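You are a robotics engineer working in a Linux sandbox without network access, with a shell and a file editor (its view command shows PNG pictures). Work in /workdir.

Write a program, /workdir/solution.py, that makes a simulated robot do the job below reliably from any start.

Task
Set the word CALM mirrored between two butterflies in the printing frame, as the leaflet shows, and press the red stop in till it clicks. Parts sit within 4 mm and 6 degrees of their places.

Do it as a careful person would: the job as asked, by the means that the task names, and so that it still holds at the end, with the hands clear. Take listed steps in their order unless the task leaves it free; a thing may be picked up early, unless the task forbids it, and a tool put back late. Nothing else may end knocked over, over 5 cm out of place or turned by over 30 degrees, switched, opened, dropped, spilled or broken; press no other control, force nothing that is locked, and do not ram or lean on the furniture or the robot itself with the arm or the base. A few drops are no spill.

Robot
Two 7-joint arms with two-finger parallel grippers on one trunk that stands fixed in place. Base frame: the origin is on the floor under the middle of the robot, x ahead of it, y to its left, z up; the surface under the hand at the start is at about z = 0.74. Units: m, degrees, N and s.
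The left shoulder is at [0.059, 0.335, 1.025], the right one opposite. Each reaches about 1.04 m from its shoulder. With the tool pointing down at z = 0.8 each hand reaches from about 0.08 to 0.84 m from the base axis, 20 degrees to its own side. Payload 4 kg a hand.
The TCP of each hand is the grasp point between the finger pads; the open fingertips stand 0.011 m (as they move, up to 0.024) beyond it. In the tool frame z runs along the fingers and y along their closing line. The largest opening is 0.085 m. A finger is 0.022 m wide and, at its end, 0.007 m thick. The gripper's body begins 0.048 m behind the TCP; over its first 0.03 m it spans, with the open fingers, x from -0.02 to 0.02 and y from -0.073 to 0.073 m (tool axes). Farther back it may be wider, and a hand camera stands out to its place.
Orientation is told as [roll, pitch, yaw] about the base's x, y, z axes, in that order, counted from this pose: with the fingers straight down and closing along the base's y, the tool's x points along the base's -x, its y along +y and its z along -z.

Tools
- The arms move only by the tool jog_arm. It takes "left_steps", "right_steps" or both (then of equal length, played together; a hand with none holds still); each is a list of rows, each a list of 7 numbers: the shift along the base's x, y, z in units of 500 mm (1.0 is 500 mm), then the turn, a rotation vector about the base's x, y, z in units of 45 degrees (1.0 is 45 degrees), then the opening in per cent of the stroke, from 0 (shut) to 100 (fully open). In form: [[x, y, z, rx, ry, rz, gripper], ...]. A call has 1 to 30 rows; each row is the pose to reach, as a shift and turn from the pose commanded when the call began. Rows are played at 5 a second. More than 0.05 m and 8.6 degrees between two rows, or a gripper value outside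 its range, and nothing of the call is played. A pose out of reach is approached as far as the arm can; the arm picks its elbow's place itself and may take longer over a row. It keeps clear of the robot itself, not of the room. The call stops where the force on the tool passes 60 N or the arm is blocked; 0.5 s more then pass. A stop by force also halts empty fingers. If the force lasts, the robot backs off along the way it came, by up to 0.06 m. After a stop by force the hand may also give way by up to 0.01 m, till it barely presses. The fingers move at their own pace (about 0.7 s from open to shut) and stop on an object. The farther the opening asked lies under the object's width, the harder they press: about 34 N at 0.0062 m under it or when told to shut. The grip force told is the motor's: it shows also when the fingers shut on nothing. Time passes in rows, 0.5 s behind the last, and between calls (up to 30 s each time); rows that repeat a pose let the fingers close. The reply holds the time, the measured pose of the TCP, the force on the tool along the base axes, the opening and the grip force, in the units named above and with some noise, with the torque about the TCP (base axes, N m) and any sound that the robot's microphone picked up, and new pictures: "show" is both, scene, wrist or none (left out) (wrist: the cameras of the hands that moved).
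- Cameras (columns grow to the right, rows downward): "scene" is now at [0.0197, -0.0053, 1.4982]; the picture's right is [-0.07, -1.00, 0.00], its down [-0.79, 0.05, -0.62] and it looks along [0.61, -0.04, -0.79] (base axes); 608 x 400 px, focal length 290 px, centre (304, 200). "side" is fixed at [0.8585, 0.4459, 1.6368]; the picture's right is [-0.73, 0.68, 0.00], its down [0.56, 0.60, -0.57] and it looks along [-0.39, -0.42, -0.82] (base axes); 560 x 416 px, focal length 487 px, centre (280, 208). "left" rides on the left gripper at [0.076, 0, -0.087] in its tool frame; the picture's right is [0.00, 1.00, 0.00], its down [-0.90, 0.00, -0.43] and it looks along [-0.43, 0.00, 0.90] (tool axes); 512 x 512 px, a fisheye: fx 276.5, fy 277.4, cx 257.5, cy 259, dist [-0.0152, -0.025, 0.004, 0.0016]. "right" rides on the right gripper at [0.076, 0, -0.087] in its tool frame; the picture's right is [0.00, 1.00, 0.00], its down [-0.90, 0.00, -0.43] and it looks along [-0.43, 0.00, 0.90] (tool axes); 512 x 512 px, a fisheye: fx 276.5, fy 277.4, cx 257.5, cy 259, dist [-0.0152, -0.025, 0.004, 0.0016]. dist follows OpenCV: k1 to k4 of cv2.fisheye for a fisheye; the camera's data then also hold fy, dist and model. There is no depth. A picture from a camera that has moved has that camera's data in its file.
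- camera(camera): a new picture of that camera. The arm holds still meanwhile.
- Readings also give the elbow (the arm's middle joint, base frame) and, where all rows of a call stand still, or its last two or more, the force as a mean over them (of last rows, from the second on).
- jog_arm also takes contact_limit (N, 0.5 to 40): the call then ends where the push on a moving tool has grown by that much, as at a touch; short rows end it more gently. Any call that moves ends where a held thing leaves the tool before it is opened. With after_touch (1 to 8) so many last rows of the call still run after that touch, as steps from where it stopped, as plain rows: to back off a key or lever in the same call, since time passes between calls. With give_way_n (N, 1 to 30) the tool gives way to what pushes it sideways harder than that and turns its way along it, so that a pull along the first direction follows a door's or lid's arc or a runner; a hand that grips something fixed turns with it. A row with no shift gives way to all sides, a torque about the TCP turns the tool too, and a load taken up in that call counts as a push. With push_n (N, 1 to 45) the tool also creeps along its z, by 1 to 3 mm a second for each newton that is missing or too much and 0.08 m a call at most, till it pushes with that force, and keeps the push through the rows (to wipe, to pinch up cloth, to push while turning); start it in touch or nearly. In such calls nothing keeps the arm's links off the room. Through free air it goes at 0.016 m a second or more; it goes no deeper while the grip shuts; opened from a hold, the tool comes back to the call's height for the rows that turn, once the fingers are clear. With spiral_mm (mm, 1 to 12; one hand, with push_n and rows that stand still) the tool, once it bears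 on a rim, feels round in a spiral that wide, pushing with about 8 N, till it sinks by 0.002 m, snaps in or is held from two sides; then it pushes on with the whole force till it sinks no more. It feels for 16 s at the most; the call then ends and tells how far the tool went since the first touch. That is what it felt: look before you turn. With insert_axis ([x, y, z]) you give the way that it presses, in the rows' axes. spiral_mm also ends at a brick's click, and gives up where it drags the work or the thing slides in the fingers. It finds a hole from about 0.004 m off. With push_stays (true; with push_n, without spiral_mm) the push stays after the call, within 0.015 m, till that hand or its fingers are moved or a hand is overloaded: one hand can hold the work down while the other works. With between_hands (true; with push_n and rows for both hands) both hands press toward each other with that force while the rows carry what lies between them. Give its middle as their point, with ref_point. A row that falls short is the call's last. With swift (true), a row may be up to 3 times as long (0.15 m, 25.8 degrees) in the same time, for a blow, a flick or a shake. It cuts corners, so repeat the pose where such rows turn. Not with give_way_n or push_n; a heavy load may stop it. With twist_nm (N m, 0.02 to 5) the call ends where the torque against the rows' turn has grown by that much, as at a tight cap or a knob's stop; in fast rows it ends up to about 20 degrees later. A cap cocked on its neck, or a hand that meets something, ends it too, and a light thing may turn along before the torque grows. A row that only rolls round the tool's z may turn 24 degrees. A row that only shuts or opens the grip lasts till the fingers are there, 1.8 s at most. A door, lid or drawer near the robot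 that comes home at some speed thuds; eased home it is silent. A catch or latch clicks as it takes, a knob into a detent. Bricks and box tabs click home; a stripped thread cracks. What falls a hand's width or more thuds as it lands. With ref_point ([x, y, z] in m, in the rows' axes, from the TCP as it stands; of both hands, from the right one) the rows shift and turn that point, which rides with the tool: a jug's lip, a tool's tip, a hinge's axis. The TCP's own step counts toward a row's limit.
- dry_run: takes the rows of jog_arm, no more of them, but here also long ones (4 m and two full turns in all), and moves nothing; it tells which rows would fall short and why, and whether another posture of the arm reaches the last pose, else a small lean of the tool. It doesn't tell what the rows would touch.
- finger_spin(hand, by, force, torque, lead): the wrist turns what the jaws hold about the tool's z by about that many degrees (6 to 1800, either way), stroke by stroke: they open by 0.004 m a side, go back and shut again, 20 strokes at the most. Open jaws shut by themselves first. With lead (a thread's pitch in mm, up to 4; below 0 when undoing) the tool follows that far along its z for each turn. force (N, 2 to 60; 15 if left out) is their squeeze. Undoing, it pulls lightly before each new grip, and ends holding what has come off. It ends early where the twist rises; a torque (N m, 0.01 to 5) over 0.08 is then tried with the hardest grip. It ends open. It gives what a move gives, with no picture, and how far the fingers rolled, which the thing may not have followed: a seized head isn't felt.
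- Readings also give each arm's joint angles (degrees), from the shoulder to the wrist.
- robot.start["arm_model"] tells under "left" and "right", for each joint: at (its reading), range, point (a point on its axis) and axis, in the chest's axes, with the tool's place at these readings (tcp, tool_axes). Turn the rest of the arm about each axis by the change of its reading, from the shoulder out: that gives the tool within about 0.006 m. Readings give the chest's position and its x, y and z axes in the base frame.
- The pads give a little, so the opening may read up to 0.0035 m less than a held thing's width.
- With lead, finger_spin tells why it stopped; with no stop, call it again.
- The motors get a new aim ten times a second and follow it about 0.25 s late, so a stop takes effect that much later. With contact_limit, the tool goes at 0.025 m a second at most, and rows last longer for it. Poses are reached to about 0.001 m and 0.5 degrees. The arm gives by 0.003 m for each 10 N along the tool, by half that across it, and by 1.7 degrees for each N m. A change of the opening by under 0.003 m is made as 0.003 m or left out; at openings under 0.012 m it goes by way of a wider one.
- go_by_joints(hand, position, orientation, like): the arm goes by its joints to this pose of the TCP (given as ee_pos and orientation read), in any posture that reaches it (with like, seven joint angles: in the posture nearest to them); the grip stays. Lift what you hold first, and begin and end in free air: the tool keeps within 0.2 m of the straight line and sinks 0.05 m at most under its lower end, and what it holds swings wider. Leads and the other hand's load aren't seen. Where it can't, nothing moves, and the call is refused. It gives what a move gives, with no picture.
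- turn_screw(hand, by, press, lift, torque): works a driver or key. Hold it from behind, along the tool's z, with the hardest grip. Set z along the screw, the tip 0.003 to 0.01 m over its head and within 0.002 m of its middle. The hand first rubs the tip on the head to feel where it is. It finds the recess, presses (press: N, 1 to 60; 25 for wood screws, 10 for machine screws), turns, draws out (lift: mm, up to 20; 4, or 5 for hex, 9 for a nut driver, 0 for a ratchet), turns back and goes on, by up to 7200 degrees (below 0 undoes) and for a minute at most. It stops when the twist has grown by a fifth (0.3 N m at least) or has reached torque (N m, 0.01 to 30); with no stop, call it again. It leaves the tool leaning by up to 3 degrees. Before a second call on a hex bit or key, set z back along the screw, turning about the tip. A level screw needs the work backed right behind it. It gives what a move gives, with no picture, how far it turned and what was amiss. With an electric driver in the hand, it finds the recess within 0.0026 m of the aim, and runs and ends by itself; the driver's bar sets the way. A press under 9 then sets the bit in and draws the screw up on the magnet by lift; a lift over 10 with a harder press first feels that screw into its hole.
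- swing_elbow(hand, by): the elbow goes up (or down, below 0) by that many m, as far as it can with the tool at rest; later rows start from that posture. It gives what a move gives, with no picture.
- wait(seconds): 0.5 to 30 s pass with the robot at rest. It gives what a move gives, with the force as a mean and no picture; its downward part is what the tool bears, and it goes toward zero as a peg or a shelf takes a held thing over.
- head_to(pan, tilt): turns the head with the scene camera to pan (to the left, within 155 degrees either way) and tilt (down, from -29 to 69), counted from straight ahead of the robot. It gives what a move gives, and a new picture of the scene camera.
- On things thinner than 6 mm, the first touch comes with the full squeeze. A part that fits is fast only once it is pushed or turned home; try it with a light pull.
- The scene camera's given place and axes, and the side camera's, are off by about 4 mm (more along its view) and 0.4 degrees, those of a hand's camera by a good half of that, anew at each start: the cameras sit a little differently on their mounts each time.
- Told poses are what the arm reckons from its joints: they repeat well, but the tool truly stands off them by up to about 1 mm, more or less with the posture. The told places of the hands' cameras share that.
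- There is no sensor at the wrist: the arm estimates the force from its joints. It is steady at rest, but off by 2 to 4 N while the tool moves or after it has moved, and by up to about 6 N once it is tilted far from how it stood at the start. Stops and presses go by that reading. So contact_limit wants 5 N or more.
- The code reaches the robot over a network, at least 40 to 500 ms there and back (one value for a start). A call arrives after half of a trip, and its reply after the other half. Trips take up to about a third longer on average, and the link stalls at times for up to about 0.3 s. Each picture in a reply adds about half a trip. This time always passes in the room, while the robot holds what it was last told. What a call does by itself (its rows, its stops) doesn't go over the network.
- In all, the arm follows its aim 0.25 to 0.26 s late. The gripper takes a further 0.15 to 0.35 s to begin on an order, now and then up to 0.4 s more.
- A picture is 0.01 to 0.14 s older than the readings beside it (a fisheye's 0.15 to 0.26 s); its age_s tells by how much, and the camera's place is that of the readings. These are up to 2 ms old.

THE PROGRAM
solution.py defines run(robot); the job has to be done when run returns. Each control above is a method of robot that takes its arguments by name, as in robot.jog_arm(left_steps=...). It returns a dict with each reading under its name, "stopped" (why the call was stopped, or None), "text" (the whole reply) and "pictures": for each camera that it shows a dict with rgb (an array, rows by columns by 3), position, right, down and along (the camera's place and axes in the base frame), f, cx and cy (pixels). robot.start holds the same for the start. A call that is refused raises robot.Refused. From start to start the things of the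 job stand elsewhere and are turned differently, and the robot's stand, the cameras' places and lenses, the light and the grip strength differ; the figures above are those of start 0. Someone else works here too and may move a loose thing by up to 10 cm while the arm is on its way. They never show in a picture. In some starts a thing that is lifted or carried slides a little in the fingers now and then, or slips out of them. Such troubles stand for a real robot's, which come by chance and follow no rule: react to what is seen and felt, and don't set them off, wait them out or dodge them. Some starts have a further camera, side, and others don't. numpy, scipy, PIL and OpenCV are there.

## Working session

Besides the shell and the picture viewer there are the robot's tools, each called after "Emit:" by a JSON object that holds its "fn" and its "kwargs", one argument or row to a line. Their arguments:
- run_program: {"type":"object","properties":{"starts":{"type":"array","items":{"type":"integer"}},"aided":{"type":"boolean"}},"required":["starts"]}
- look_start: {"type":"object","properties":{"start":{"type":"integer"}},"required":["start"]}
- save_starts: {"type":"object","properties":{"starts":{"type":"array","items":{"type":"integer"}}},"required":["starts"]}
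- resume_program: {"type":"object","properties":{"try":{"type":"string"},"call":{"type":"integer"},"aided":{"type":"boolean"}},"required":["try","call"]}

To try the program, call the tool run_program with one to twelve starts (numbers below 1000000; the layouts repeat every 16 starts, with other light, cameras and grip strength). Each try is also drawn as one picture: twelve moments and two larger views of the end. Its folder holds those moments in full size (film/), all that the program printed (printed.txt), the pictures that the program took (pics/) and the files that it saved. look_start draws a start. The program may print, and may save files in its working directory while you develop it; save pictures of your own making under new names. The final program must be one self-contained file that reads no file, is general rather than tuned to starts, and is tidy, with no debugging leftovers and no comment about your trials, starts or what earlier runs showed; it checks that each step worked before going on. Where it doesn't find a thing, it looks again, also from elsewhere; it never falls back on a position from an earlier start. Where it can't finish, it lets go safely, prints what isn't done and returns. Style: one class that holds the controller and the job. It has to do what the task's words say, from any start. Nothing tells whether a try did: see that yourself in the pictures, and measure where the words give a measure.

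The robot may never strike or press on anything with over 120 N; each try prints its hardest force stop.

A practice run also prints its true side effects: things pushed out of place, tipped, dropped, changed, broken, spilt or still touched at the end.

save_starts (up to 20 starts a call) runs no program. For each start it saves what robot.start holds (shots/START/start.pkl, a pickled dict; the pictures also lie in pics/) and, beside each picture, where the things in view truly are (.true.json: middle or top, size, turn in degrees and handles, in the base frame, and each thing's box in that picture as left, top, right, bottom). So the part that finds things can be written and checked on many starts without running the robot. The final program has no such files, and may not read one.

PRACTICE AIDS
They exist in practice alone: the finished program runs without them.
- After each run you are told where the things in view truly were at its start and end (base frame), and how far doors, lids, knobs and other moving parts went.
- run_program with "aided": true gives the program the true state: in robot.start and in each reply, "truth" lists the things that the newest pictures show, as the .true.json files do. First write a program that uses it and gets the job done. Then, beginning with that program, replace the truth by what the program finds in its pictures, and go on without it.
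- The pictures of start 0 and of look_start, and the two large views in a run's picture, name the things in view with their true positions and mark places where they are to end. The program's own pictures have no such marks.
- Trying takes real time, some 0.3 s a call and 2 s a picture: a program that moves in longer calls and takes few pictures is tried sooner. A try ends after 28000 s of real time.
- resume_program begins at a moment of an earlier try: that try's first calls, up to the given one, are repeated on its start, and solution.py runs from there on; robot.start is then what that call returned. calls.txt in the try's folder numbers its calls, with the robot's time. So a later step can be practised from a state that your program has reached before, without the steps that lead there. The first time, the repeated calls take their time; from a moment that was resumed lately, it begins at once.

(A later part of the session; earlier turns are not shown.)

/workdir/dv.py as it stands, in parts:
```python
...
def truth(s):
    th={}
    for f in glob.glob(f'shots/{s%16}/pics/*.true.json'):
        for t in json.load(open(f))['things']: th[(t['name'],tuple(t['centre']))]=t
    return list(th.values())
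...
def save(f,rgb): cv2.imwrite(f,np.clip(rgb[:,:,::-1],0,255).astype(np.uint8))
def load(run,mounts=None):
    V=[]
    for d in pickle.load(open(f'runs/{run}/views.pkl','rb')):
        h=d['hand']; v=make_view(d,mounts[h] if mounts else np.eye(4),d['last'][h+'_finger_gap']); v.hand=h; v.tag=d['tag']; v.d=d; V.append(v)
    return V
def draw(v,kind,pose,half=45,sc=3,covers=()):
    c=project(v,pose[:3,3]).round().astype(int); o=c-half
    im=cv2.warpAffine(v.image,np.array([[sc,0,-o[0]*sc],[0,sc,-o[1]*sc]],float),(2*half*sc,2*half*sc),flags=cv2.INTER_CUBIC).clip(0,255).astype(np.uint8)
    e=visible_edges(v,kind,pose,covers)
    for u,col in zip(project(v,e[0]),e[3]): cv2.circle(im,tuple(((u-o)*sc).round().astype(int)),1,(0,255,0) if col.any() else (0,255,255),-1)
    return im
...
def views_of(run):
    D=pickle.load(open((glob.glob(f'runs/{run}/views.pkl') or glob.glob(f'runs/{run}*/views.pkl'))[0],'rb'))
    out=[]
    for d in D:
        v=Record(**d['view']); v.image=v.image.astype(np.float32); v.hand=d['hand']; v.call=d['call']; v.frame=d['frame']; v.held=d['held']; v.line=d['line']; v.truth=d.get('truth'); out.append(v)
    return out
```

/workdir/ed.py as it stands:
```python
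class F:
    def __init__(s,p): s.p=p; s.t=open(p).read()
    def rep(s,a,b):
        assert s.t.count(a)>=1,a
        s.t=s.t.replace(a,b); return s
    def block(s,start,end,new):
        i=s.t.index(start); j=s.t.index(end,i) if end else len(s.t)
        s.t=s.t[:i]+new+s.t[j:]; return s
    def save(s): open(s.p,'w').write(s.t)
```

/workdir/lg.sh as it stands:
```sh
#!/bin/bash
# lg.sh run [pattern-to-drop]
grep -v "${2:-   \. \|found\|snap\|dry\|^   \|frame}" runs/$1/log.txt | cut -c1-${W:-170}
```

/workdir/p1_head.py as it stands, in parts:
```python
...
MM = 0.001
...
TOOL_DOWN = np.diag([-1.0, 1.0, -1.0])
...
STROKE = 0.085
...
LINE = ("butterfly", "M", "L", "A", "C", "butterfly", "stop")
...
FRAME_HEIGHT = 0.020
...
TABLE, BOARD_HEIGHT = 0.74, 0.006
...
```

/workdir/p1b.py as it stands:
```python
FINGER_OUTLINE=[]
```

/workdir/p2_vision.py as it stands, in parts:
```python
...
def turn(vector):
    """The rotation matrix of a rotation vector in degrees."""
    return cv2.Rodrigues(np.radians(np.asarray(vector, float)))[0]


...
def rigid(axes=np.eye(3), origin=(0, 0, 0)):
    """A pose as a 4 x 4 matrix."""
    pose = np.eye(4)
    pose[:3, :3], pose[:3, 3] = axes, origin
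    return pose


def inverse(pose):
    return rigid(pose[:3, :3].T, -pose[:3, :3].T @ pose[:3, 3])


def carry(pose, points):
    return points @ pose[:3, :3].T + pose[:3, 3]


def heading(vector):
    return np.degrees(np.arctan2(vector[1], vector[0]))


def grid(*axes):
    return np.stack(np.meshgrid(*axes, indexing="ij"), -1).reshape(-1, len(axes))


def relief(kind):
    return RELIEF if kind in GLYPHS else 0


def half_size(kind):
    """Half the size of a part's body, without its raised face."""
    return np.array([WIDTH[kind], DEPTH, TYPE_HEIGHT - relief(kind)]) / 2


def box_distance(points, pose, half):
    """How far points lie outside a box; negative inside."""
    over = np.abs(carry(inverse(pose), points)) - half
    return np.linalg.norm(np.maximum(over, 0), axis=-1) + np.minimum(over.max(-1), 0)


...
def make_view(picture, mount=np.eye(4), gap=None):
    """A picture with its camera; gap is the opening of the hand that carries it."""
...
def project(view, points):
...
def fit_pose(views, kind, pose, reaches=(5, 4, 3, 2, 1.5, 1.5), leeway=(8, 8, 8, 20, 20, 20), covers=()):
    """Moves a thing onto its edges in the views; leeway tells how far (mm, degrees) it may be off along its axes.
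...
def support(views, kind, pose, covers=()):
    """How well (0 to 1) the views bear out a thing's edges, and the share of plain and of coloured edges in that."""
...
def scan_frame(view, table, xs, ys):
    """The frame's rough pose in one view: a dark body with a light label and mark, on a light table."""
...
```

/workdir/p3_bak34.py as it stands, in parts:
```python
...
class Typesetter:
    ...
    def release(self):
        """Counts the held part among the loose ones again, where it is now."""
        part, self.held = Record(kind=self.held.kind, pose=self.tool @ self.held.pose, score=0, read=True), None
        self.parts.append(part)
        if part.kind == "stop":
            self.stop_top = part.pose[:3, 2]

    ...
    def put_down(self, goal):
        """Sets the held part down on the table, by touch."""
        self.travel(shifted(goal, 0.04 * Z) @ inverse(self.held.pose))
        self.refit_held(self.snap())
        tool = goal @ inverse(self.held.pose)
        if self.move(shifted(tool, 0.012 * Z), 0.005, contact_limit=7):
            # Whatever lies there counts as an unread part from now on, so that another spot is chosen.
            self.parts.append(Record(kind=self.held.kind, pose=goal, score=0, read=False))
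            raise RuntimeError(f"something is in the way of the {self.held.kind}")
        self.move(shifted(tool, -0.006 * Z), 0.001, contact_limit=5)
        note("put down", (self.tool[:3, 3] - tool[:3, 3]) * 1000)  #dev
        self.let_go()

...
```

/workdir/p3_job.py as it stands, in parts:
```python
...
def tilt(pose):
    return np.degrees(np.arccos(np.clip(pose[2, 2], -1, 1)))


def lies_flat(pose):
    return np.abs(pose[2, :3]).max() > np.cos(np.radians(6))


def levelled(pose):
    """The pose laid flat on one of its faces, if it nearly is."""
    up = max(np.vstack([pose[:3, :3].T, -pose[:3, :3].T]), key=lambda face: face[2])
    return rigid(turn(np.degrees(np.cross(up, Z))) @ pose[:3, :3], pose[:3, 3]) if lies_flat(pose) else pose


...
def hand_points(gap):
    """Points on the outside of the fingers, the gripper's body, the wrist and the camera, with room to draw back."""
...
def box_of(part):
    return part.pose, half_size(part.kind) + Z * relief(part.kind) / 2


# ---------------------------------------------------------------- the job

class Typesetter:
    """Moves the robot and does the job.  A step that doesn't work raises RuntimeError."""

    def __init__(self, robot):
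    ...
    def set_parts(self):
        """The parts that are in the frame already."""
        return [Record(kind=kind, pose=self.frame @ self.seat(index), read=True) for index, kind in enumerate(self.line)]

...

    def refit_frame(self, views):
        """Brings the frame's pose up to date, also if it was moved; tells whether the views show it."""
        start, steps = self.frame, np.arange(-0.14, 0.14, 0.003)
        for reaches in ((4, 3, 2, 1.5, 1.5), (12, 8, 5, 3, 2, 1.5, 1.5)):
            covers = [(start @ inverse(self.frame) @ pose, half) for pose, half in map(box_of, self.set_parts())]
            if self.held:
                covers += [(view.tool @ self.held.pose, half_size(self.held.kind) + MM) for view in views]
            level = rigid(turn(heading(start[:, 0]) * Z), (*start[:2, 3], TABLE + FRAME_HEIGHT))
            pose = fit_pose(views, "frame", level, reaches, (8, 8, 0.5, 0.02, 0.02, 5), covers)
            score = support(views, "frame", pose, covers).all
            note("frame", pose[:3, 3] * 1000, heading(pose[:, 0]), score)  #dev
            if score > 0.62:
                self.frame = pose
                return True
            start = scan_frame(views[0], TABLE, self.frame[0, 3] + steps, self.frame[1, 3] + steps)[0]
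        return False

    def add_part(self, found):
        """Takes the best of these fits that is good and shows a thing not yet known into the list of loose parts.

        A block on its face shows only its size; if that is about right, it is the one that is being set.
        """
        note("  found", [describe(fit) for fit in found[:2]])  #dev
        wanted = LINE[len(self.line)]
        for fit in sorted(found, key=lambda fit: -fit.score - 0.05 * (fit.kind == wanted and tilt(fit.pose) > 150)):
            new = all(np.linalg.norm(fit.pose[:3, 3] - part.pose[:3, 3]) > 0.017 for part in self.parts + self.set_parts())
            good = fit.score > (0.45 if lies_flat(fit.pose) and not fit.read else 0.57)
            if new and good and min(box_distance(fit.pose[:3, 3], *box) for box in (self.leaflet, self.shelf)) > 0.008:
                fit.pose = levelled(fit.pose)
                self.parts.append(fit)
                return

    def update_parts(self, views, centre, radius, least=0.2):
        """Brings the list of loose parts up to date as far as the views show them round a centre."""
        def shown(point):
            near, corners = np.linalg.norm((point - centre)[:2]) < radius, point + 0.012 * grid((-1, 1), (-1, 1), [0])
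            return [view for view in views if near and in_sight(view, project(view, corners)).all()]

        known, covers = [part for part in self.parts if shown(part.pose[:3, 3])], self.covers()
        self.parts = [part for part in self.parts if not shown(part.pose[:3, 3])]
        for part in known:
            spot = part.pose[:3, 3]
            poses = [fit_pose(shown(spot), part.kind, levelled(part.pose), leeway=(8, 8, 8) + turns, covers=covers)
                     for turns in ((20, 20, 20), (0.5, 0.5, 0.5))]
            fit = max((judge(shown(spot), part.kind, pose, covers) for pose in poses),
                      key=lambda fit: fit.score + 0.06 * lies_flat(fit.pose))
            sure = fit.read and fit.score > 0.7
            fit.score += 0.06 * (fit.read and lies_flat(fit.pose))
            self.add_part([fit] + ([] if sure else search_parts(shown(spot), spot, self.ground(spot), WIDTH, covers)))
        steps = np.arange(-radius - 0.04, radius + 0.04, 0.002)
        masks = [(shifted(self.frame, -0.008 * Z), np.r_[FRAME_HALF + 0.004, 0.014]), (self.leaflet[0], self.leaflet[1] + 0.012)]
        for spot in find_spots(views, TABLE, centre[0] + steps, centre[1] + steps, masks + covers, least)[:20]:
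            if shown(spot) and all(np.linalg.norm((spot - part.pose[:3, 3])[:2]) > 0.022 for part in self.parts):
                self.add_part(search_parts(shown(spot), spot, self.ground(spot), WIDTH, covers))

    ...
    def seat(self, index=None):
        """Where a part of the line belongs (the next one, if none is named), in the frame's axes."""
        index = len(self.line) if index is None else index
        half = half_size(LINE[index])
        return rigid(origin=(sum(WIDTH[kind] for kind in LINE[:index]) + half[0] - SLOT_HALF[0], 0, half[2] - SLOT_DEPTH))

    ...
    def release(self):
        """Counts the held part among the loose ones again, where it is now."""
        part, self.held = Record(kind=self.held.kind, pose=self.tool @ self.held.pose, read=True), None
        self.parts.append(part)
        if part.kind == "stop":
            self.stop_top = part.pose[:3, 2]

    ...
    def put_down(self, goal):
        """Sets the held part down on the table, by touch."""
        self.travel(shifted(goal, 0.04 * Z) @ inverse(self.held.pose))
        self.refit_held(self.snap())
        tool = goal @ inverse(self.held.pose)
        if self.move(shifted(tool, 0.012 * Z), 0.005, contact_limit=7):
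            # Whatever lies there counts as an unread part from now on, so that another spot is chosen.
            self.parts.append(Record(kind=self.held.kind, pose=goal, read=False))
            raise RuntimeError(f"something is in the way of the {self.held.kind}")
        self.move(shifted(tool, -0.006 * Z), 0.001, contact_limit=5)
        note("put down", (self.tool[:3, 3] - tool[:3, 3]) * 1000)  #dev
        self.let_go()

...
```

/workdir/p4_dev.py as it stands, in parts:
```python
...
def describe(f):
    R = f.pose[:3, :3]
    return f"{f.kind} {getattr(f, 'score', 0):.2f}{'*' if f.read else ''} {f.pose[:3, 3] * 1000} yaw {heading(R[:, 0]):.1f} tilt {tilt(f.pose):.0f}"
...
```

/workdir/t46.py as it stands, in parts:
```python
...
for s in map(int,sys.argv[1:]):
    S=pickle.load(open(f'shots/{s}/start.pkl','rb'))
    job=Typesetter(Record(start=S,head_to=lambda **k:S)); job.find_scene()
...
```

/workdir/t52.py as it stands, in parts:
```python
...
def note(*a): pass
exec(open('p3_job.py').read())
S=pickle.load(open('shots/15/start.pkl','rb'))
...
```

```bash
cd /workdir && cat > e2.py <<'E'
from ed import F
f=F('p3_job.py')
f.block('''    def refit_frame(self, views):''','''    def add_part(self, found):''','''    def refit_frame(self, views):
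        """Brings the frame's pose up to date, also if it was moved; tells whether the views show it."""
        def fit(start, along, reaches):
            level = rigid(turn(heading(start[:, 0]) * Z), (*start[:2, 3], TABLE + FRAME_HEIGHT)) @ rigid(origin=along * MM * X)
            covers = [(level @ inverse(self.frame) @ pose, half) for pose, half in map(box_of, self.set_parts())]
            if self.held:
                covers += [(view.tool @ self.held.pose, half_size(self.held.kind) + MM) for view in views]
            pose = fit_pose(views, "frame", level, reaches, (8, 8, 0.5, 0.02, 0.02, 5), covers)
            return Record(pose=pose, score=support(views, "frame", pose, covers).all - 0.05 * bool(along))

        start, steps = self.frame, np.arange(-0.14, 0.14, 0.003)
        for reaches in ((4, 3, 2, 1.5, 1.5), (12, 8, 5, 3, 2, 1.5, 1.5)):
            # The long edges fit wherever the frame is along its length, so several places are tried.
            best = max((fit(start, along, reaches) for along in (0, -5, 5, -10, 10, -15, 15)), key=lambda fit: fit.score)
            note("frame", best.pose[:3, 3] * 1000, heading(best.pose[:, 0]), best.score)  #dev
            if best.score > 0.62:
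                self.frame = best.pose
                return True
            start = scan_frame(views[0], TABLE, self.frame[0, 3] + steps, self.frame[1, 3] + steps)[0]
        return False

''')
f.block('''    def add_part(self, found):''','''    def update_parts(self''','''    def add_part(self, found):
        """Takes the best of these fits that is good into the list of loose parts, in place of worse ones that it overlaps.

        A block on its face shows only its size; if that is about right, it is the one that is being set.
        """
        note("  found", [describe(fit) for fit in found[:2]])  #dev
        wanted = LINE[len(self.line)]
        for fit in sorted(found, key=lambda fit: -fit.score - 0.05 * (fit.kind == wanted and tilt(fit.pose) > 150)):
            good = fit.score > (0.45 if lies_flat(fit.pose) and not fit.read else 0.57)
            best = all(fit.score > part.score + 0.1 for part in self.parts + self.set_parts() if overlap(fit, part))
            if good and best and min(box_distance(fit.pose[:3, 3], *box) for box in (self.leaflet, self.shelf)) > 0.008:
                fit.pose = levelled(fit.pose)
                self.parts = [part for part in self.parts if not overlap(fit, part)] + [fit]
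                return

''')
f.rep('''    return part.pose, half_size(part.kind) + Z * relief(part.kind) / 2
''','''    return part.pose, half_size(part.kind) + Z * relief(part.kind) / 2


def overlap(part, other):
    """Whether two parts reach well into each other."""
    core = grid(*[(-1, 0, 1)] * 3) * (half_size(part.kind) - 4 * MM)
    return box_distance(carry(part.pose, core), other.pose, half_size(other.kind)).min() < 0
''')
f.rep('''pose=self.frame @ self.seat(index), read=True)''','''pose=self.frame @ self.seat(index), score=1, read=True)''')
f.rep('''pose=self.tool @ self.held.pose, read=True)''','''pose=self.tool @ self.held.pose, score=0, read=True)''')
f.rep('''pose=goal, read=False)''','''pose=goal, score=0, read=False)''')
f.save()
E
python3 e2.py; cat > t54.py <<'E'
from dv import *
import re,sys
from multiprocessing import Pool
def note(*a): pass
exec(open('p3_job.py').read())
S=pickle.load(open('shots/15/start.pkl','rb'))
T={s:[t for t in truth(s) if t['name'].startswith('printing')][0] for s in range(16)}
def one(f):
    cv2.setNumThreads(1); rng=np.random.default_rng(1)
    s=int(f.split('start')[1].split('/')[0])%16; c=np.array(T[s]['centre'])
    job=Typesetter(Record(start=S)); L=open(f).read().split('\n'); V=views_of(f.split('/')[1]); out=[]; last=None
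    for i,l in enumerate(L):
        if '] snap' in l: last=int(l.split()[-1])
        m=re.match(r'\[(\d+) \d+s\] frame \[(.*)\] (\S+) (\S+)',l)
        if m and last is not None and int(m[1])>30:
            v=V[last]; last=None
            for d in (0,rng.uniform(-14,14)):
                job.frame=v.frame@rigid(origin=d*MM*X); job.line=list(LINE[:v.line]); job.held=v.held and Record(**v.held)
                t=time.time(); ok=job.refit_frame([v]); t=time.time()-t
                e=(job.frame[:3,3]-c)@job.frame[:3,0]*1000
                out.append((f[5:17],int(m[1]),d,ok,e,float(m[4]),t))
    return out
R=sum(Pool(2).map(one,sorted(glob.glob('runs/036*/log.txt')+glob.glob('runs/034*/log.txt'))),[])
print(len(R),'time',np.median([r[6] for r in R]))
for k in (0,1):
    Q=[r for r in R if (r[2]!=0)==k]
    print(k,'ok',np.mean([r[3] for r in Q]),np.percentile([r[4] for r in Q if r[3]],[0,1,5,50,95,99,100]))
    for r in Q:
        if abs(r[4])>2.5: print('   ',r[0],r[1],round(r[2],1),r[3],round(r[4],1),r[5])
E
time OMP_NUM_THREADS=1 OPENBLAS_NUM_THREADS=1 python3 t54.py | head -80
```

```text
1306 time 0.06432664394378662
0 ok 0.9908116385911179 [-2.38 -2.08 -1.2  -0.25  1.42  2.29 14.75]
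    036_start224 81 0 True 14.8 0.861
    036_start232 46 0 True 14.6 0.79
1 ok 0.9923430321592649 [-9.83 -5.35 -1.42 -0.26  1.56 11.53 21.72]
    034_start208 45 12.6 True 12.4 0.925
    034_start212 81 12.6 True 12.0 0.856
    034_start212 111 -5.3 True 8.7 0.839
    034_start213 338 -6.7 True -6.2 0.902
    034_start213 428 6.3 True -3.9 0.891
    034_start213 464 -9.5 True -9.8 0.904
    034_start213 500 -10.8 True -5.9 0.915
    034_start213 536 3.2 True 2.9 0.92
    034_start213 644 -6.7 True -6.9 0.911
    034_start213 716 8.9 True -6.3 0.908
    034_start213 752 -8.6 True -9.0 0.907
    034_start213 822 10.5 True -4.9 0.908
    034_start214 61 12.6 True 12.4 0.907
    034_start216 46 12.6 True 21.7 0.858
    034_start218 157 7.1 True 2.5 0.886
    036_start224 45 12.6 True 11.9 0.89
    036_start224 81 -5.3 True 10.2 0.861
    036_start225 43 12.6 True 11.8 0.92
    036_start228 65 12.6 True 11.2 0.891
    036_start229 508 -6.1 True -5.7 0.872
    036_start232 46 12.6 True 12.2 0.79
    036_start239 410 13.2 False 12.8 0.948
    036_start239 480 7.7 False 7.0 0.946
    036_start239 553 9.9 False 9.5 0.947
real	0m50.155s
user	1m25.255s
sys	0m4.070s
```

```bash
cd /workdir && cat > t55.py <<'E'
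from dv import *
import re,sys
def note(*a): pass
src=open('p3_job.py').read().replace('''            best = max((fit(start, along, reaches) for along in (0, -5, 5, -10, 10, -15, 15)), key=lambda fit: fit.score)''','''            fits=[fit(start, along, reaches) for along in (0, -5, 5, -10, 10, -15, 15)]; best=max(fits,key=lambda f:f.score)
            print('   ',*[f"{(f.pose[:3,3]-C)@f.pose[:3,0]*1000:5.1f}:{f.score+0.05*(i>0):.2f}" for i,f in enumerate(fits)])''')
exec(src)
S=pickle.load(open('shots/15/start.pkl','rb'))
T={s:[t for t in truth(s) if t['name'].startswith('printing')][0] for s in range(16)}
ims=[]
for run,calls in (('036_start224',[81]),('036_start232',[46]),('036_start239',[15,25,57,59,70,88,90,101,121,132,212,214]),('028_start117',[15]),('028_start140',[15])):
    V=views_of(run); C=np.array(T[int(run.split('start')[1])%16]['centre'])
    job=Typesetter(Record(start=S))
    for c in calls:
        k=[i for i,v in enumerate(V) if v.call==c][0]; v=V[k]
        job.frame=v.frame; job.line=list(LINE[:v.line]); job.held=v.held and Record(**v.held)
        print(run,c); job.refit_frame(V[k-3:k+1] if c<30 else [v])
        if c in (81,46): ims.append(draw(v,'frame',job.frame,half=250,sc=1.5) if 0 else v.image)
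save('v/a.png',np.hstack(ims))
E
python3 t55.py
```

```text
036_start224 81
     -1.7:0.69  -6.3:0.65   3.4:0.60  -9.8:0.54  10.2:0.74 -14.1:0.49  14.8:0.75
036_start232 46
     -0.4:0.62  -5.4:0.66   4.6:0.56 -10.3:0.48   9.6:0.71 -15.3:0.35  14.6:0.74
036_start239 15
     10.6:0.64  -1.4:0.93  13.3:0.62  -1.4:0.93  19.2:0.59  -1.4:0.93  24.8:0.59
036_start239 25
      8.9:0.69  -1.1:0.93  20.1:0.63  -1.1:0.93  25.1:0.62  -1.1:0.93  26.0:0.62
036_start239 57
      6.9:0.68   0.8:0.92  11.7:0.63   0.8:0.92  18.9:0.62  -7.6:0.67  25.5:0.60
036_start239 59
      7.7:0.79   0.8:0.94  11.7:0.75   0.8:0.94  16.3:0.71  -9.2:0.68  22.0:0.68
036_start239 70
      8.0:0.69   0.8:0.93  15.5:0.65   0.8:0.93  15.5:0.65  -9.3:0.67  22.1:0.64
036_start239 88
      7.2:0.67   1.1:0.93  12.1:0.64   1.1:0.93  16.3:0.64  -9.1:0.67  25.4:0.60
036_start239 90
      7.9:0.69   1.1:0.93  10.9:0.65   1.1:0.93  19.2:0.60  -9.1:0.68  23.0:0.59
036_start239 101
      7.4:0.69   1.1:0.93  12.2:0.65   1.1:0.93  16.1:0.62  -9.1:0.66  22.9:0.59
036_start239 121
      7.0:0.72  -0.8:0.88  11.2:0.70  -0.8:0.88  19.3:0.63  -0.8:0.88  24.2:0.59
036_start239 132
      6.9:0.75  -1.1:0.92  10.7:0.72  -1.1:0.92  19.3:0.67  -1.1:0.92  23.8:0.65
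036_start239 212
      6.9:0.82  -0.5:0.94  10.7:0.80  -0.5:0.94  16.5:0.75 -10.8:0.76  23.6:0.74
036_start239 214
      6.8:0.83  -0.3:0.94  11.3:0.83  -0.3:0.94  17.3:0.82  -9.1:0.76  21.1:0.79
028_start117 15
      9.9:0.69  -1.5:0.94  23.8:0.60  -1.5:0.94  23.9:0.60  -1.5:0.94  24.4:0.60
028_start140 15
     -9.9:0.67 -14.2:0.65   0.1:0.92 -17.7:0.61   0.1:0.92 -22.9:0.59   0.1:0.92
```

View /workdir/v/a.png

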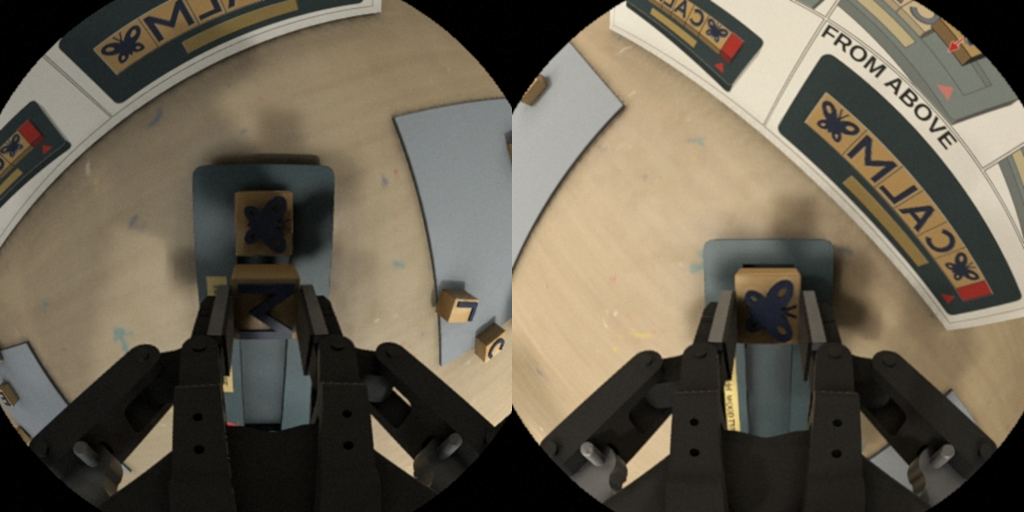

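```bash
cd /workdir && python3 - <<'E'
from ed import F
f=F('p3_job.py')
f.rep("support(views, \"frame\", pose, covers).all - 0.05 * bool(along))","support(views, \"frame\", pose, covers).all - 0.17 * bool(along))")
f.rep("# The long edges fit wherever the frame is along its length, so several places are tried.","# The long edges fit anywhere along the frame's length, so a place there that fits much better wins.")
f.save()
E
OMP_NUM_THREADS=1 OPENBLAS_NUM_THREADS=1 python3 t54.py | head -12;  W=230 ./lg.sh 036_start239 "snap\|^   \|dry\|found" | grep -n -B12 -A12 "didn't get where" | cut -c1-330
```

```text
1306 time 0.06647229194641113
0 ok 0.9908116385911179 [-2.38 -2.08 -1.21 -0.25  1.49  6.78  7.68]
    036_start239 59 0 True 7.7 0.745
    036_start239 121 0 True 7.0 0.723
    036_start239 153 0 True 7.2 0.758
    036_start239 182 0 True 6.8 0.807
    036_start239 184 0 True 6.9 0.809
    036_start239 212 0 True 6.9 0.82
    036_start239 214 0 True 6.8 0.839
    036_start239 287 0 True 6.7 0.792
    036_start239 289 0 True 6.6 0.76
1 ok 0.9846860643185299 [-14.75 -11.41  -9.38  -0.24  10.25  12.63  13.63]
543-[469 881s]    . l 10  [727.9 124.2 926.4] [-5.1 -9.1 13.1] F [-0.2  1.   0.6] gap 85.3 q [  1  60 -53  46  47  78 131] E [0.42 0.33 1.24]  
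544-[470 881s] frame [707.08  -5.7  760.19] -11.944 0.814
545-[471 894s]    . l 15  [379.9 359.5 999.1] [ 0.  -0.1  0.1] F [-0.5  4.1  1.9] gap 85.3 q [-68  27 -87 109  28  72 152] E [0.12 0.51 1.4 ]  
546-[472 894s]    joints left [-68.  32. -92. 109.  33.  75. 146.] None
547-[473 898s]    . r 13  [559.6 -85.3 930.2] [-0.1  0.   6.2] F [-0.2  1.7  1.7] gap 85.3 q [ -1  52 -61  71  45  81 130] E [ 0.39 -0.35  1.29]  
548-[475 900s]    . r 9  [ 699.6 -225.4  930.5] [  0.    0.1 -10.8] F [0.1 1.3 0.8] gap 85.3 q [ -6  62 -56  42  47  91 141] E [ 0.42 -0.38  1.23]  
549-[477 903s]    . r 9  [ 679.4 -405.4  930.6] [  0.   -0.3 -26.9] F [1.  0.5 1.4] gap 85.3 q [-26  58 -55  52  44  87 138] E [ 0.38 -0.49  1.25]  
550-[479 905s]    . r 9  [ 518.8 -326.1  930.3] [  0.   -0.3 -59.6] F [1.  1.  2.4] gap 85.3 q [-33  38 -55  93  34  67  90] E [ 0.27 -0.47  1.36]  
551-[480 905s] frame [706.55  -5.34 759.87] -12.053 0.946
552-[481 913s]    . r 12  [ 348.4 -487.8  851.3] [ -0.9  -1.9 -55.8] F [-0.1 -1.4  2.7] gap 85.3 q [-68  32 -56 124  43  44 108] E [ 0.13 -0.54  1.38] stopped in row 10 (right hand): the force on the tool passed its limit at 70 N (the
553-[482 915s]    . r 7  [ 326.2 -473.9  939.2] [ -0.1  -1.8 -55.1] F [0.  0.  2.2] gap 85.3 q [-87  21 -75 120  26  56 123] E [ 0.06 -0.47  1.42]  stops so far: 1, the hardest at 70 N
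554-[484 918s]    joints right [-68.  32. -92. 109.  33.  76. 146.] None
555:[484 918s] TROUBLE the right hand didn't get where it was sent
556-[485 919s]    . r 2  [ 379.3 -360.  1000.4] [-0.1  0.1  0. ] F [ 0.5 -0.7  1.9] gap 85.3 q [-68  32 -92 109  33  75 146] E [ 0.13 -0.53  1.39]  stops so far: 1, the hardest at 70 N
557-[486 921s]    . r 5  [ 379.5 -360.  1035. ] [-0.1  0.1  0. ] F [0.1 0.9 1.6] gap 85.3 q [-70  30 -96 104  31  81 148] E [ 0.12 -0.53  1.39]  stops so far: 1, the hardest at 70 N
558-[486 921s] ===== L 921.000
559-[487 925s]    . r 17  [681.   -9.3 838.6] [ 3.4 -9.4  6.9] F [1.3 1.2 2. ] gap 85.3 q [  9  67 -55  53  54  70 135] E [ 0.44 -0.28  1.2 ]  stops so far: 1, the hardest at 70 N
560-[489 929s]    . r 16  [681.8  -9.3 838.5] [  9.4   3.2 -82.4] F [0.4 0.5 1.4] gap 85.3 q [ 12  63 -43  53  42  66  50] E [ 0.43 -0.26  1.22]  stops so far: 1, the hardest at 70 N
561-[490 929s] inspected L 0.91* [694.27  -2.   760.16] yaw -12.0 tilt 0 (array([ 0.  ,  0.01, -0.02]), array([0.04, 0.05, 0.01]), np.float64(90.0))
562-[491 929s] plan right False 4.761 0.038 grip [0. 1. 0.] [ 0.  0. -1.] [-4.    0.   25.52] [0.48 0.09 0.75] [0. 0. 1.]
563-[492 939s]    . r 15  [680.  -50.5 845.4] [  0.1  -0.1 -12.2] F [1.3 0.2 1.9] gap 37.9 q [ 12  69 -52  39  47  85 127] E [ 0.45 -0.26  1.18]  stops so far: 1, the hardest at 70 N
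564-[494 940s]    . r 6  [690.3  -1.6 830.3] [  0.   -0.1 -12.2] F [ 0.1 -0.8  1.3] gap 37.9 q [ 20  75 -50  23  48  90 130] E [ 0.44 -0.2   1.14]  stops so far: 1, the hardest at 70 N
565-[495 940s] last look L 0.87* [693.93  -1.94 760.88] yaw -12.1 tilt 0 [-0.34  0.06  0.72]
566-[497 943s]    . r 7 {'contact_limit': 7} [691.   -1.6 797.6] [  0.   -0.1 -12.2] F [1.  0.5 2.5] gap 37.9 q [ 19  77 -49  26  48  86 129] E [ 0.45 -0.2   1.12]  stops so far: 1, the hardest at 70 N
567-[498 944s]    . r 4 {'contact_limit': 7} [689.1  -0.8 786.8] [  0.   -0.1 -12.2] F [-0.5  0.3  3.4] gap 37.9 q [ 19  78 -51  27  50  85 128] E [ 0.45 -0.21  1.12]  stops so far: 1, the hardest at 70 N
```

```bash
cd /workdir && grep -n "^\[48[012] " runs/036_start239/log.txt | cut -c1-600; python3 - <<'E'
from dv import *
V=views_of('036_start239')
ims=[v.image for v in V if v.call in (478,480)]
S=pickle.load(open('shots/15/start.pkl','rb'))
print(S['pictures'].keys())
sc=S['pictures']['scene']['rgb']
im=np.zeros((512,608,3)); im[:400]=sc
save('v/a.png',np.hstack(ims+[im]))
E
ls runs/036_start239/film | head -20
```

```text
852:[480 905s] snap 129
853:[480 905s] frame [706.55  -5.34 759.87] -12.053 0.946
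854:[480 905s]   found ['P 0.89* [ 738.12 -339.65  756.71] yaw -100.9 tilt 1']
855:[480 905s]   found ['stop 0.93* [397.02  -7.48 751.45] yaw 121.6 tilt 2']
856:[480 905s]   found ['L 0.90* [693.51  -2.63 760.52] yaw -12.0 tilt 1']
857:[480 905s]   found ['A 0.87* [715.96  -7.74 760.74] yaw -11.5 tilt 0']
858:[480 905s]   found ['C 0.83* [741.6  -12.94 760.43] yaw -14.7 tilt 4']
859:[480 905s]   found ['butterfly 0.85* [769.5  -18.42 760.24] yaw -11.5 tilt 1']
860:[480 905s]   found ['L 0.59* [ 319.53 -512.51  751.45] yaw -122.1 tilt 30', 'A 0.57 [ 312.51 -521.94  752.58] yaw -15.6 tilt 9']
861:[480 905s]   found ['E 0.34 [ 741.45 -415.78  765.95] yaw 168.8 tilt 91', 'P 0.31 [ 738.19 -414.64  763.79] yaw -13.0 tilt 89']
862:[480 905s]   found ['butterfly 0.38 [ 292.54 -370.45  755.65] yaw 89.4 tilt 94', 'M 0.37 [ 297.75 -367.16  763.16] yaw 91.1 tilt 91']
863:[480 905s]   found ['M 0.54 [ 862.35 -116.41  756.03] yaw 22.1 tilt 4', 'P 0.51 [ 867.23 -109.35  753.24] yaw -179.5 tilt 15']
864:[480 905s]   found ['E 0.28 [ 540.9  -570.98  758.89] yaw 112.9 tilt 92', 'A 0.25 [ 534.71 -573.48  755.49] yaw 168.2 tilt 91']
865:[480 905s]   found ['L 0.37 [ 508.73 -589.61  751.55] yaw -54.4 tilt 13', 'P 0.35 [ 519.01 -588.25  747.99] yaw -81.4 tilt 25']
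866:[481 913s]    . r 12  [ 348.4 -487.8  851.3] [ -0.9  -1.9 -55.8] F [-0.1 -1.4  2.7] gap 85.3 q [-68  32 -56 124  43  44 108] E [ 0.13 -0.54  1.38] stopped in row 10 (right hand): the force on the tool passed its limit at 70 N (the readings are from after the stop); the commanded pose is now the measured one stops so far: 1, the hardest at 70 N | stopped in row 10 (right hand): the force on the tool passed its limit at 70 N (the readings are from after the stop); the commanded pose is now the measured one
867:[482 915s]    . r 7  [ 326.2 -473.9  939.2] [ -0.1  -1.8 -55.1] F [0.  0.  2.2] gap 85.3 q [-87  21 -75 120  26  56 123] E [ 0.06 -0.47  1.42]  stops so far: 1, the hardest at 70 N
dict_keys(['scene', 'right', 'left', 'side'])
00_0s.png
01_47s.png
02_124s.png
03_176s.png
04_282s.png
05_389s.png
06_597s.png
07_840s.png
08_1044s.png
09_1225s.png
10_1511s.png
11_1699s.png
```

View /workdir/v/a.png

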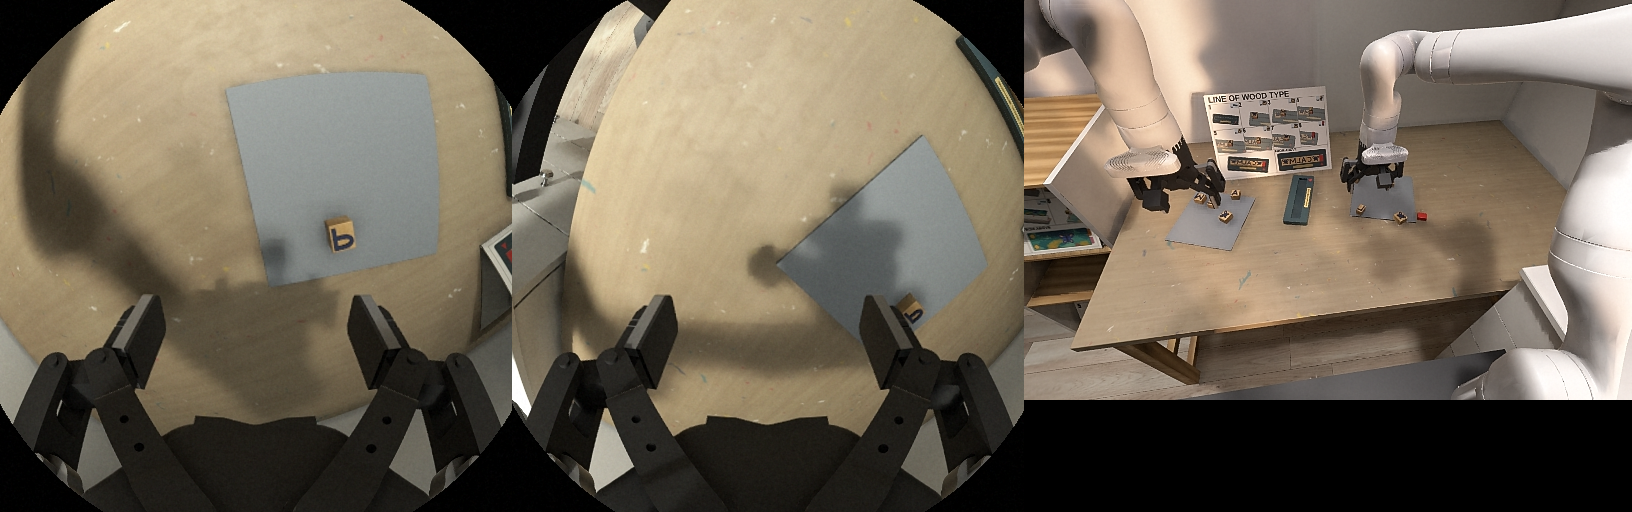

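View /workdir/runs/036_start239/film.png

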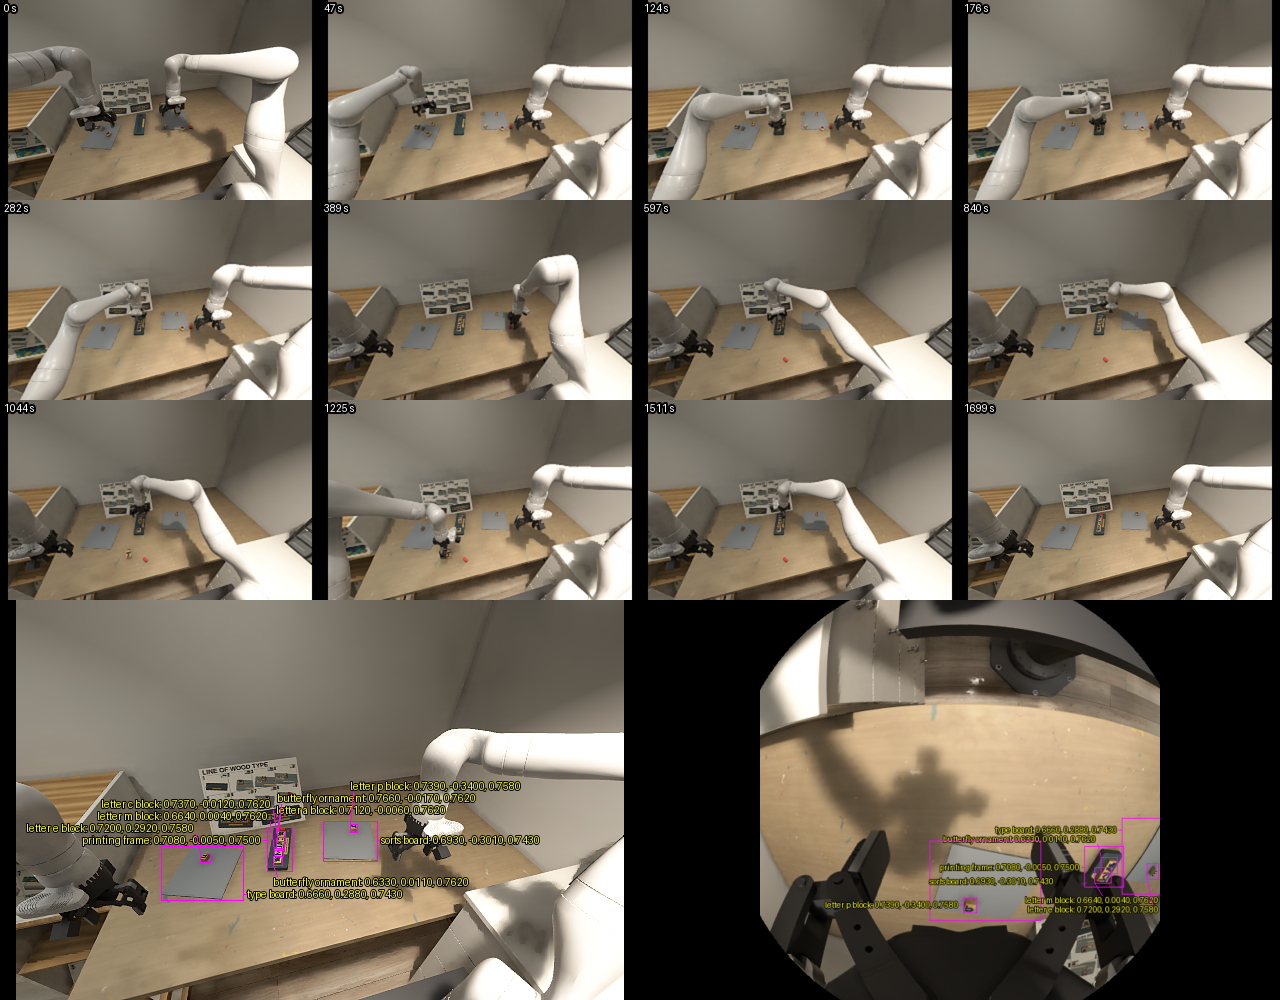

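```bash
cd /workdir && python3 - <<'E'
from dv import *
ims=[]
for s in range(16):
    S=pickle.load(open(f'shots/{s}/start.pkl','rb'))
    im=np.array(S['pictures']['scene']['rgb']).copy(); v=make_view(S['pictures']['scene'])
    for z,col in ((0.74,(0,255,0)),):
        for p in project(v,grid([0.3],np.arange(-0.9,0.6,0.1),[z])): cv2.circle(im,tuple(p.round().astype(int)),2,col,-1)
        cv2.circle(im,tuple(project(v,np.array([0.3,-0.5,z])).round().astype(int)),4,(255,0,0),-1)
    cv2.putText(im,str(s),(10,30),0,1,(255,255,0),2)
    ims.append(cv2.resize(im,(486,320),interpolation=cv2.INTER_AREA))
save('v/a.png',np.vstack([np.hstack(ims[i:i+4]) for i in range(0,16,4)]))
E
```

```text
(no output)
```

View /workdir/v/a.png

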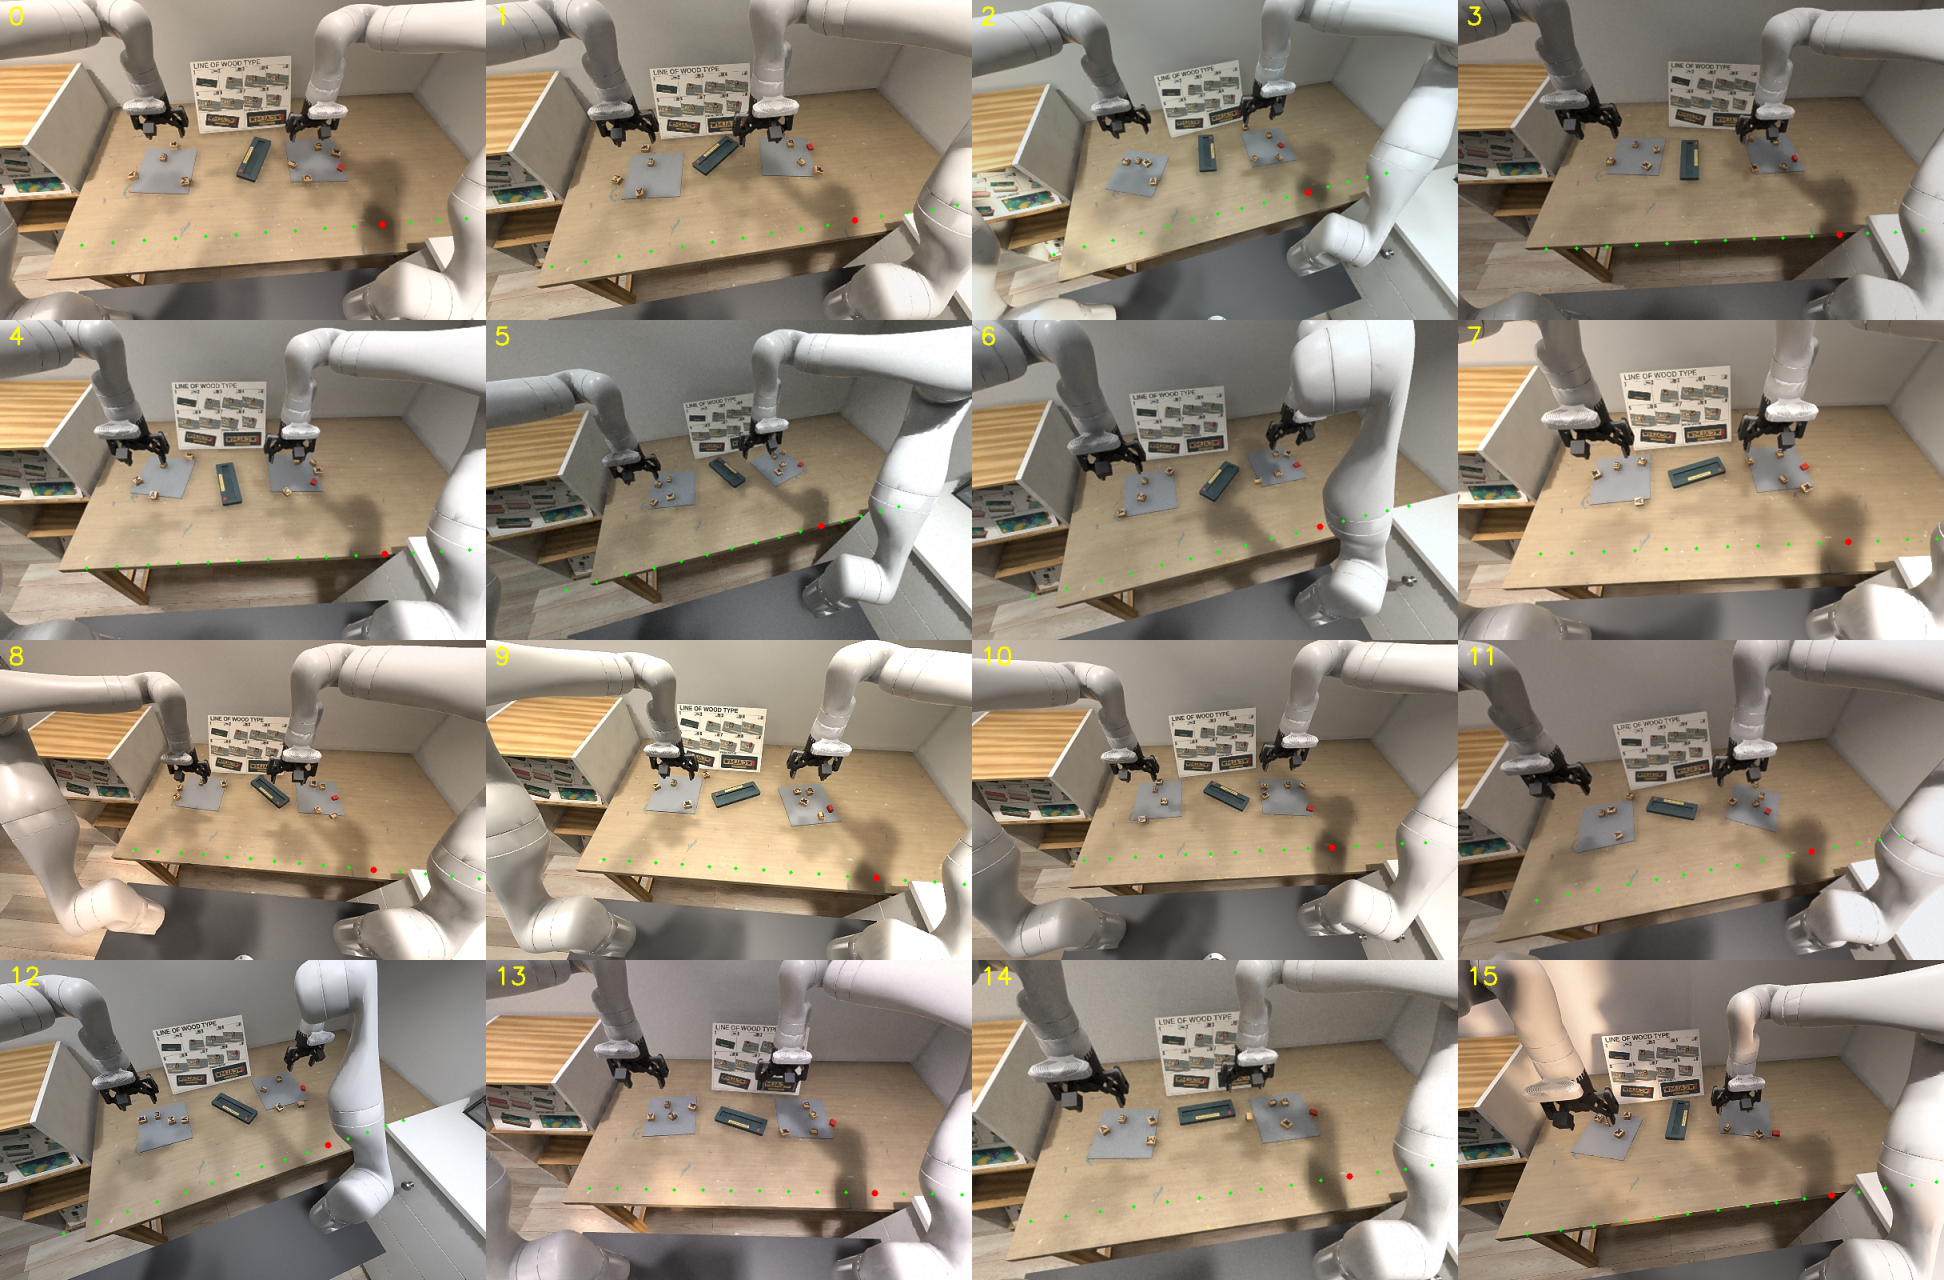

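```bash
cd /workdir && cat > t56.py <<'E'
from dv import *
import re
def note(*a): pass
exec(open('p3_job.py').read())
half=np.array([0.4,0.4,0.465]); box=rigid(origin=(0.31-0.4,-0.38-0.4,0.465)),half
R=[]
for f in sorted(glob.glob('runs/03*/log.txt')+glob.glob('runs/02[58]*/log.txt')):
    for l in open(f):
        m=re.match(r'\[(\d+) \d+s\]    \. r \d+ (\{.*\})? *\[([^\]]*)\] \[([^\]]*)\]',l)
        if m:
            p=np.array(list(map(float,m[3].split())))/1000; r,pi,y=map(float,m[4].split())
            pose=rigid(turn(y*Z)@turn(pi*Y)@turn(r*X)@TOOL_DOWN,p)
            R.append((box_distance(carry(pose,hand_points(STROKE)),*box).min(),f[5:17],int(m[1]),p,(r,pi,y)))
R.sort(key=lambda r:r[0]); print(len(R))
seen=set()
for r in R:
    if r[0]<0.055 and (r[1],r[2]//10) not in seen: seen.add((r[1],r[2]//10)); print(round(r[0],3),*r[1:])
E
python3 t56.py | head -40
```

```text
15434
-0.03 036_start239 481 [ 0.35 -0.49  0.85] (-0.9, -1.9, -55.8)
-0.001 025_start101 353 [ 0.63 -0.59  0.77] (-0.5, 60.4, -152.8)
-0.001 034_start213 307 [ 0.63 -0.59  0.78] (0.0, 60.1, -152.3)
0.001 028_start117 280 [ 0.63 -0.59  0.78] (-0.2, 60.1, -152.1)
0.002 036_start229 477 [ 0.63 -0.59  0.78] (0.0, 59.8, -152.4)
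0.008 028_start117 278 [ 0.6  -0.61  0.79] (-0.1, 60.1, -151.6)
0.016 025_start101 349 [ 0.62 -0.66  0.8 ] (-0.3, 60.3, -151.4)
0.032 034_start213 310 [ 0.64 -0.59  0.81] (-0.1, 60.1, -152.3)
0.034 036_start229 480 [ 0.64 -0.59  0.81] (0.0, 59.8, -152.5)
0.042 035_start2/l 90 [ 0.43 -0.45  0.84] (-0.3, -0.3, 100.5)
0.042 032_start194 113 [ 0.43 -0.45  0.84] (-0.2, -0.2, 99.9)
0.042 036_start232 134 [ 0.48 -0.34  0.83] (-7.7, -13.1, 33.8)
0.042 028_start114 89 [ 0.43 -0.45  0.84] (0.0, 0.3, 99.5)
0.043 036_start226 92 [ 0.43 -0.45  0.84] (0.2, -0.1, 100.3)
0.043 034_start210 108 [ 0.43 -0.45  0.84] (-0.2, 0.0, 100.2)
0.044 025_start104 109 [ 0.48 -0.34  0.83] (-7.5, -12.8, 33.4)
0.045 030_start168 116 [ 0.48 -0.33  0.83] (-7.7, -13.0, 33.2)
0.046 034_start216 120 [ 0.48 -0.34  0.83] (-7.0, -12.7, 32.9)
0.047 030_start184 118 [ 0.48 -0.34  0.83] (-7.2, -12.4, 32.7)
0.055 034_start216 119 [ 0.48 -0.34  0.83] (-3.3, -12.8, 18.5)
```

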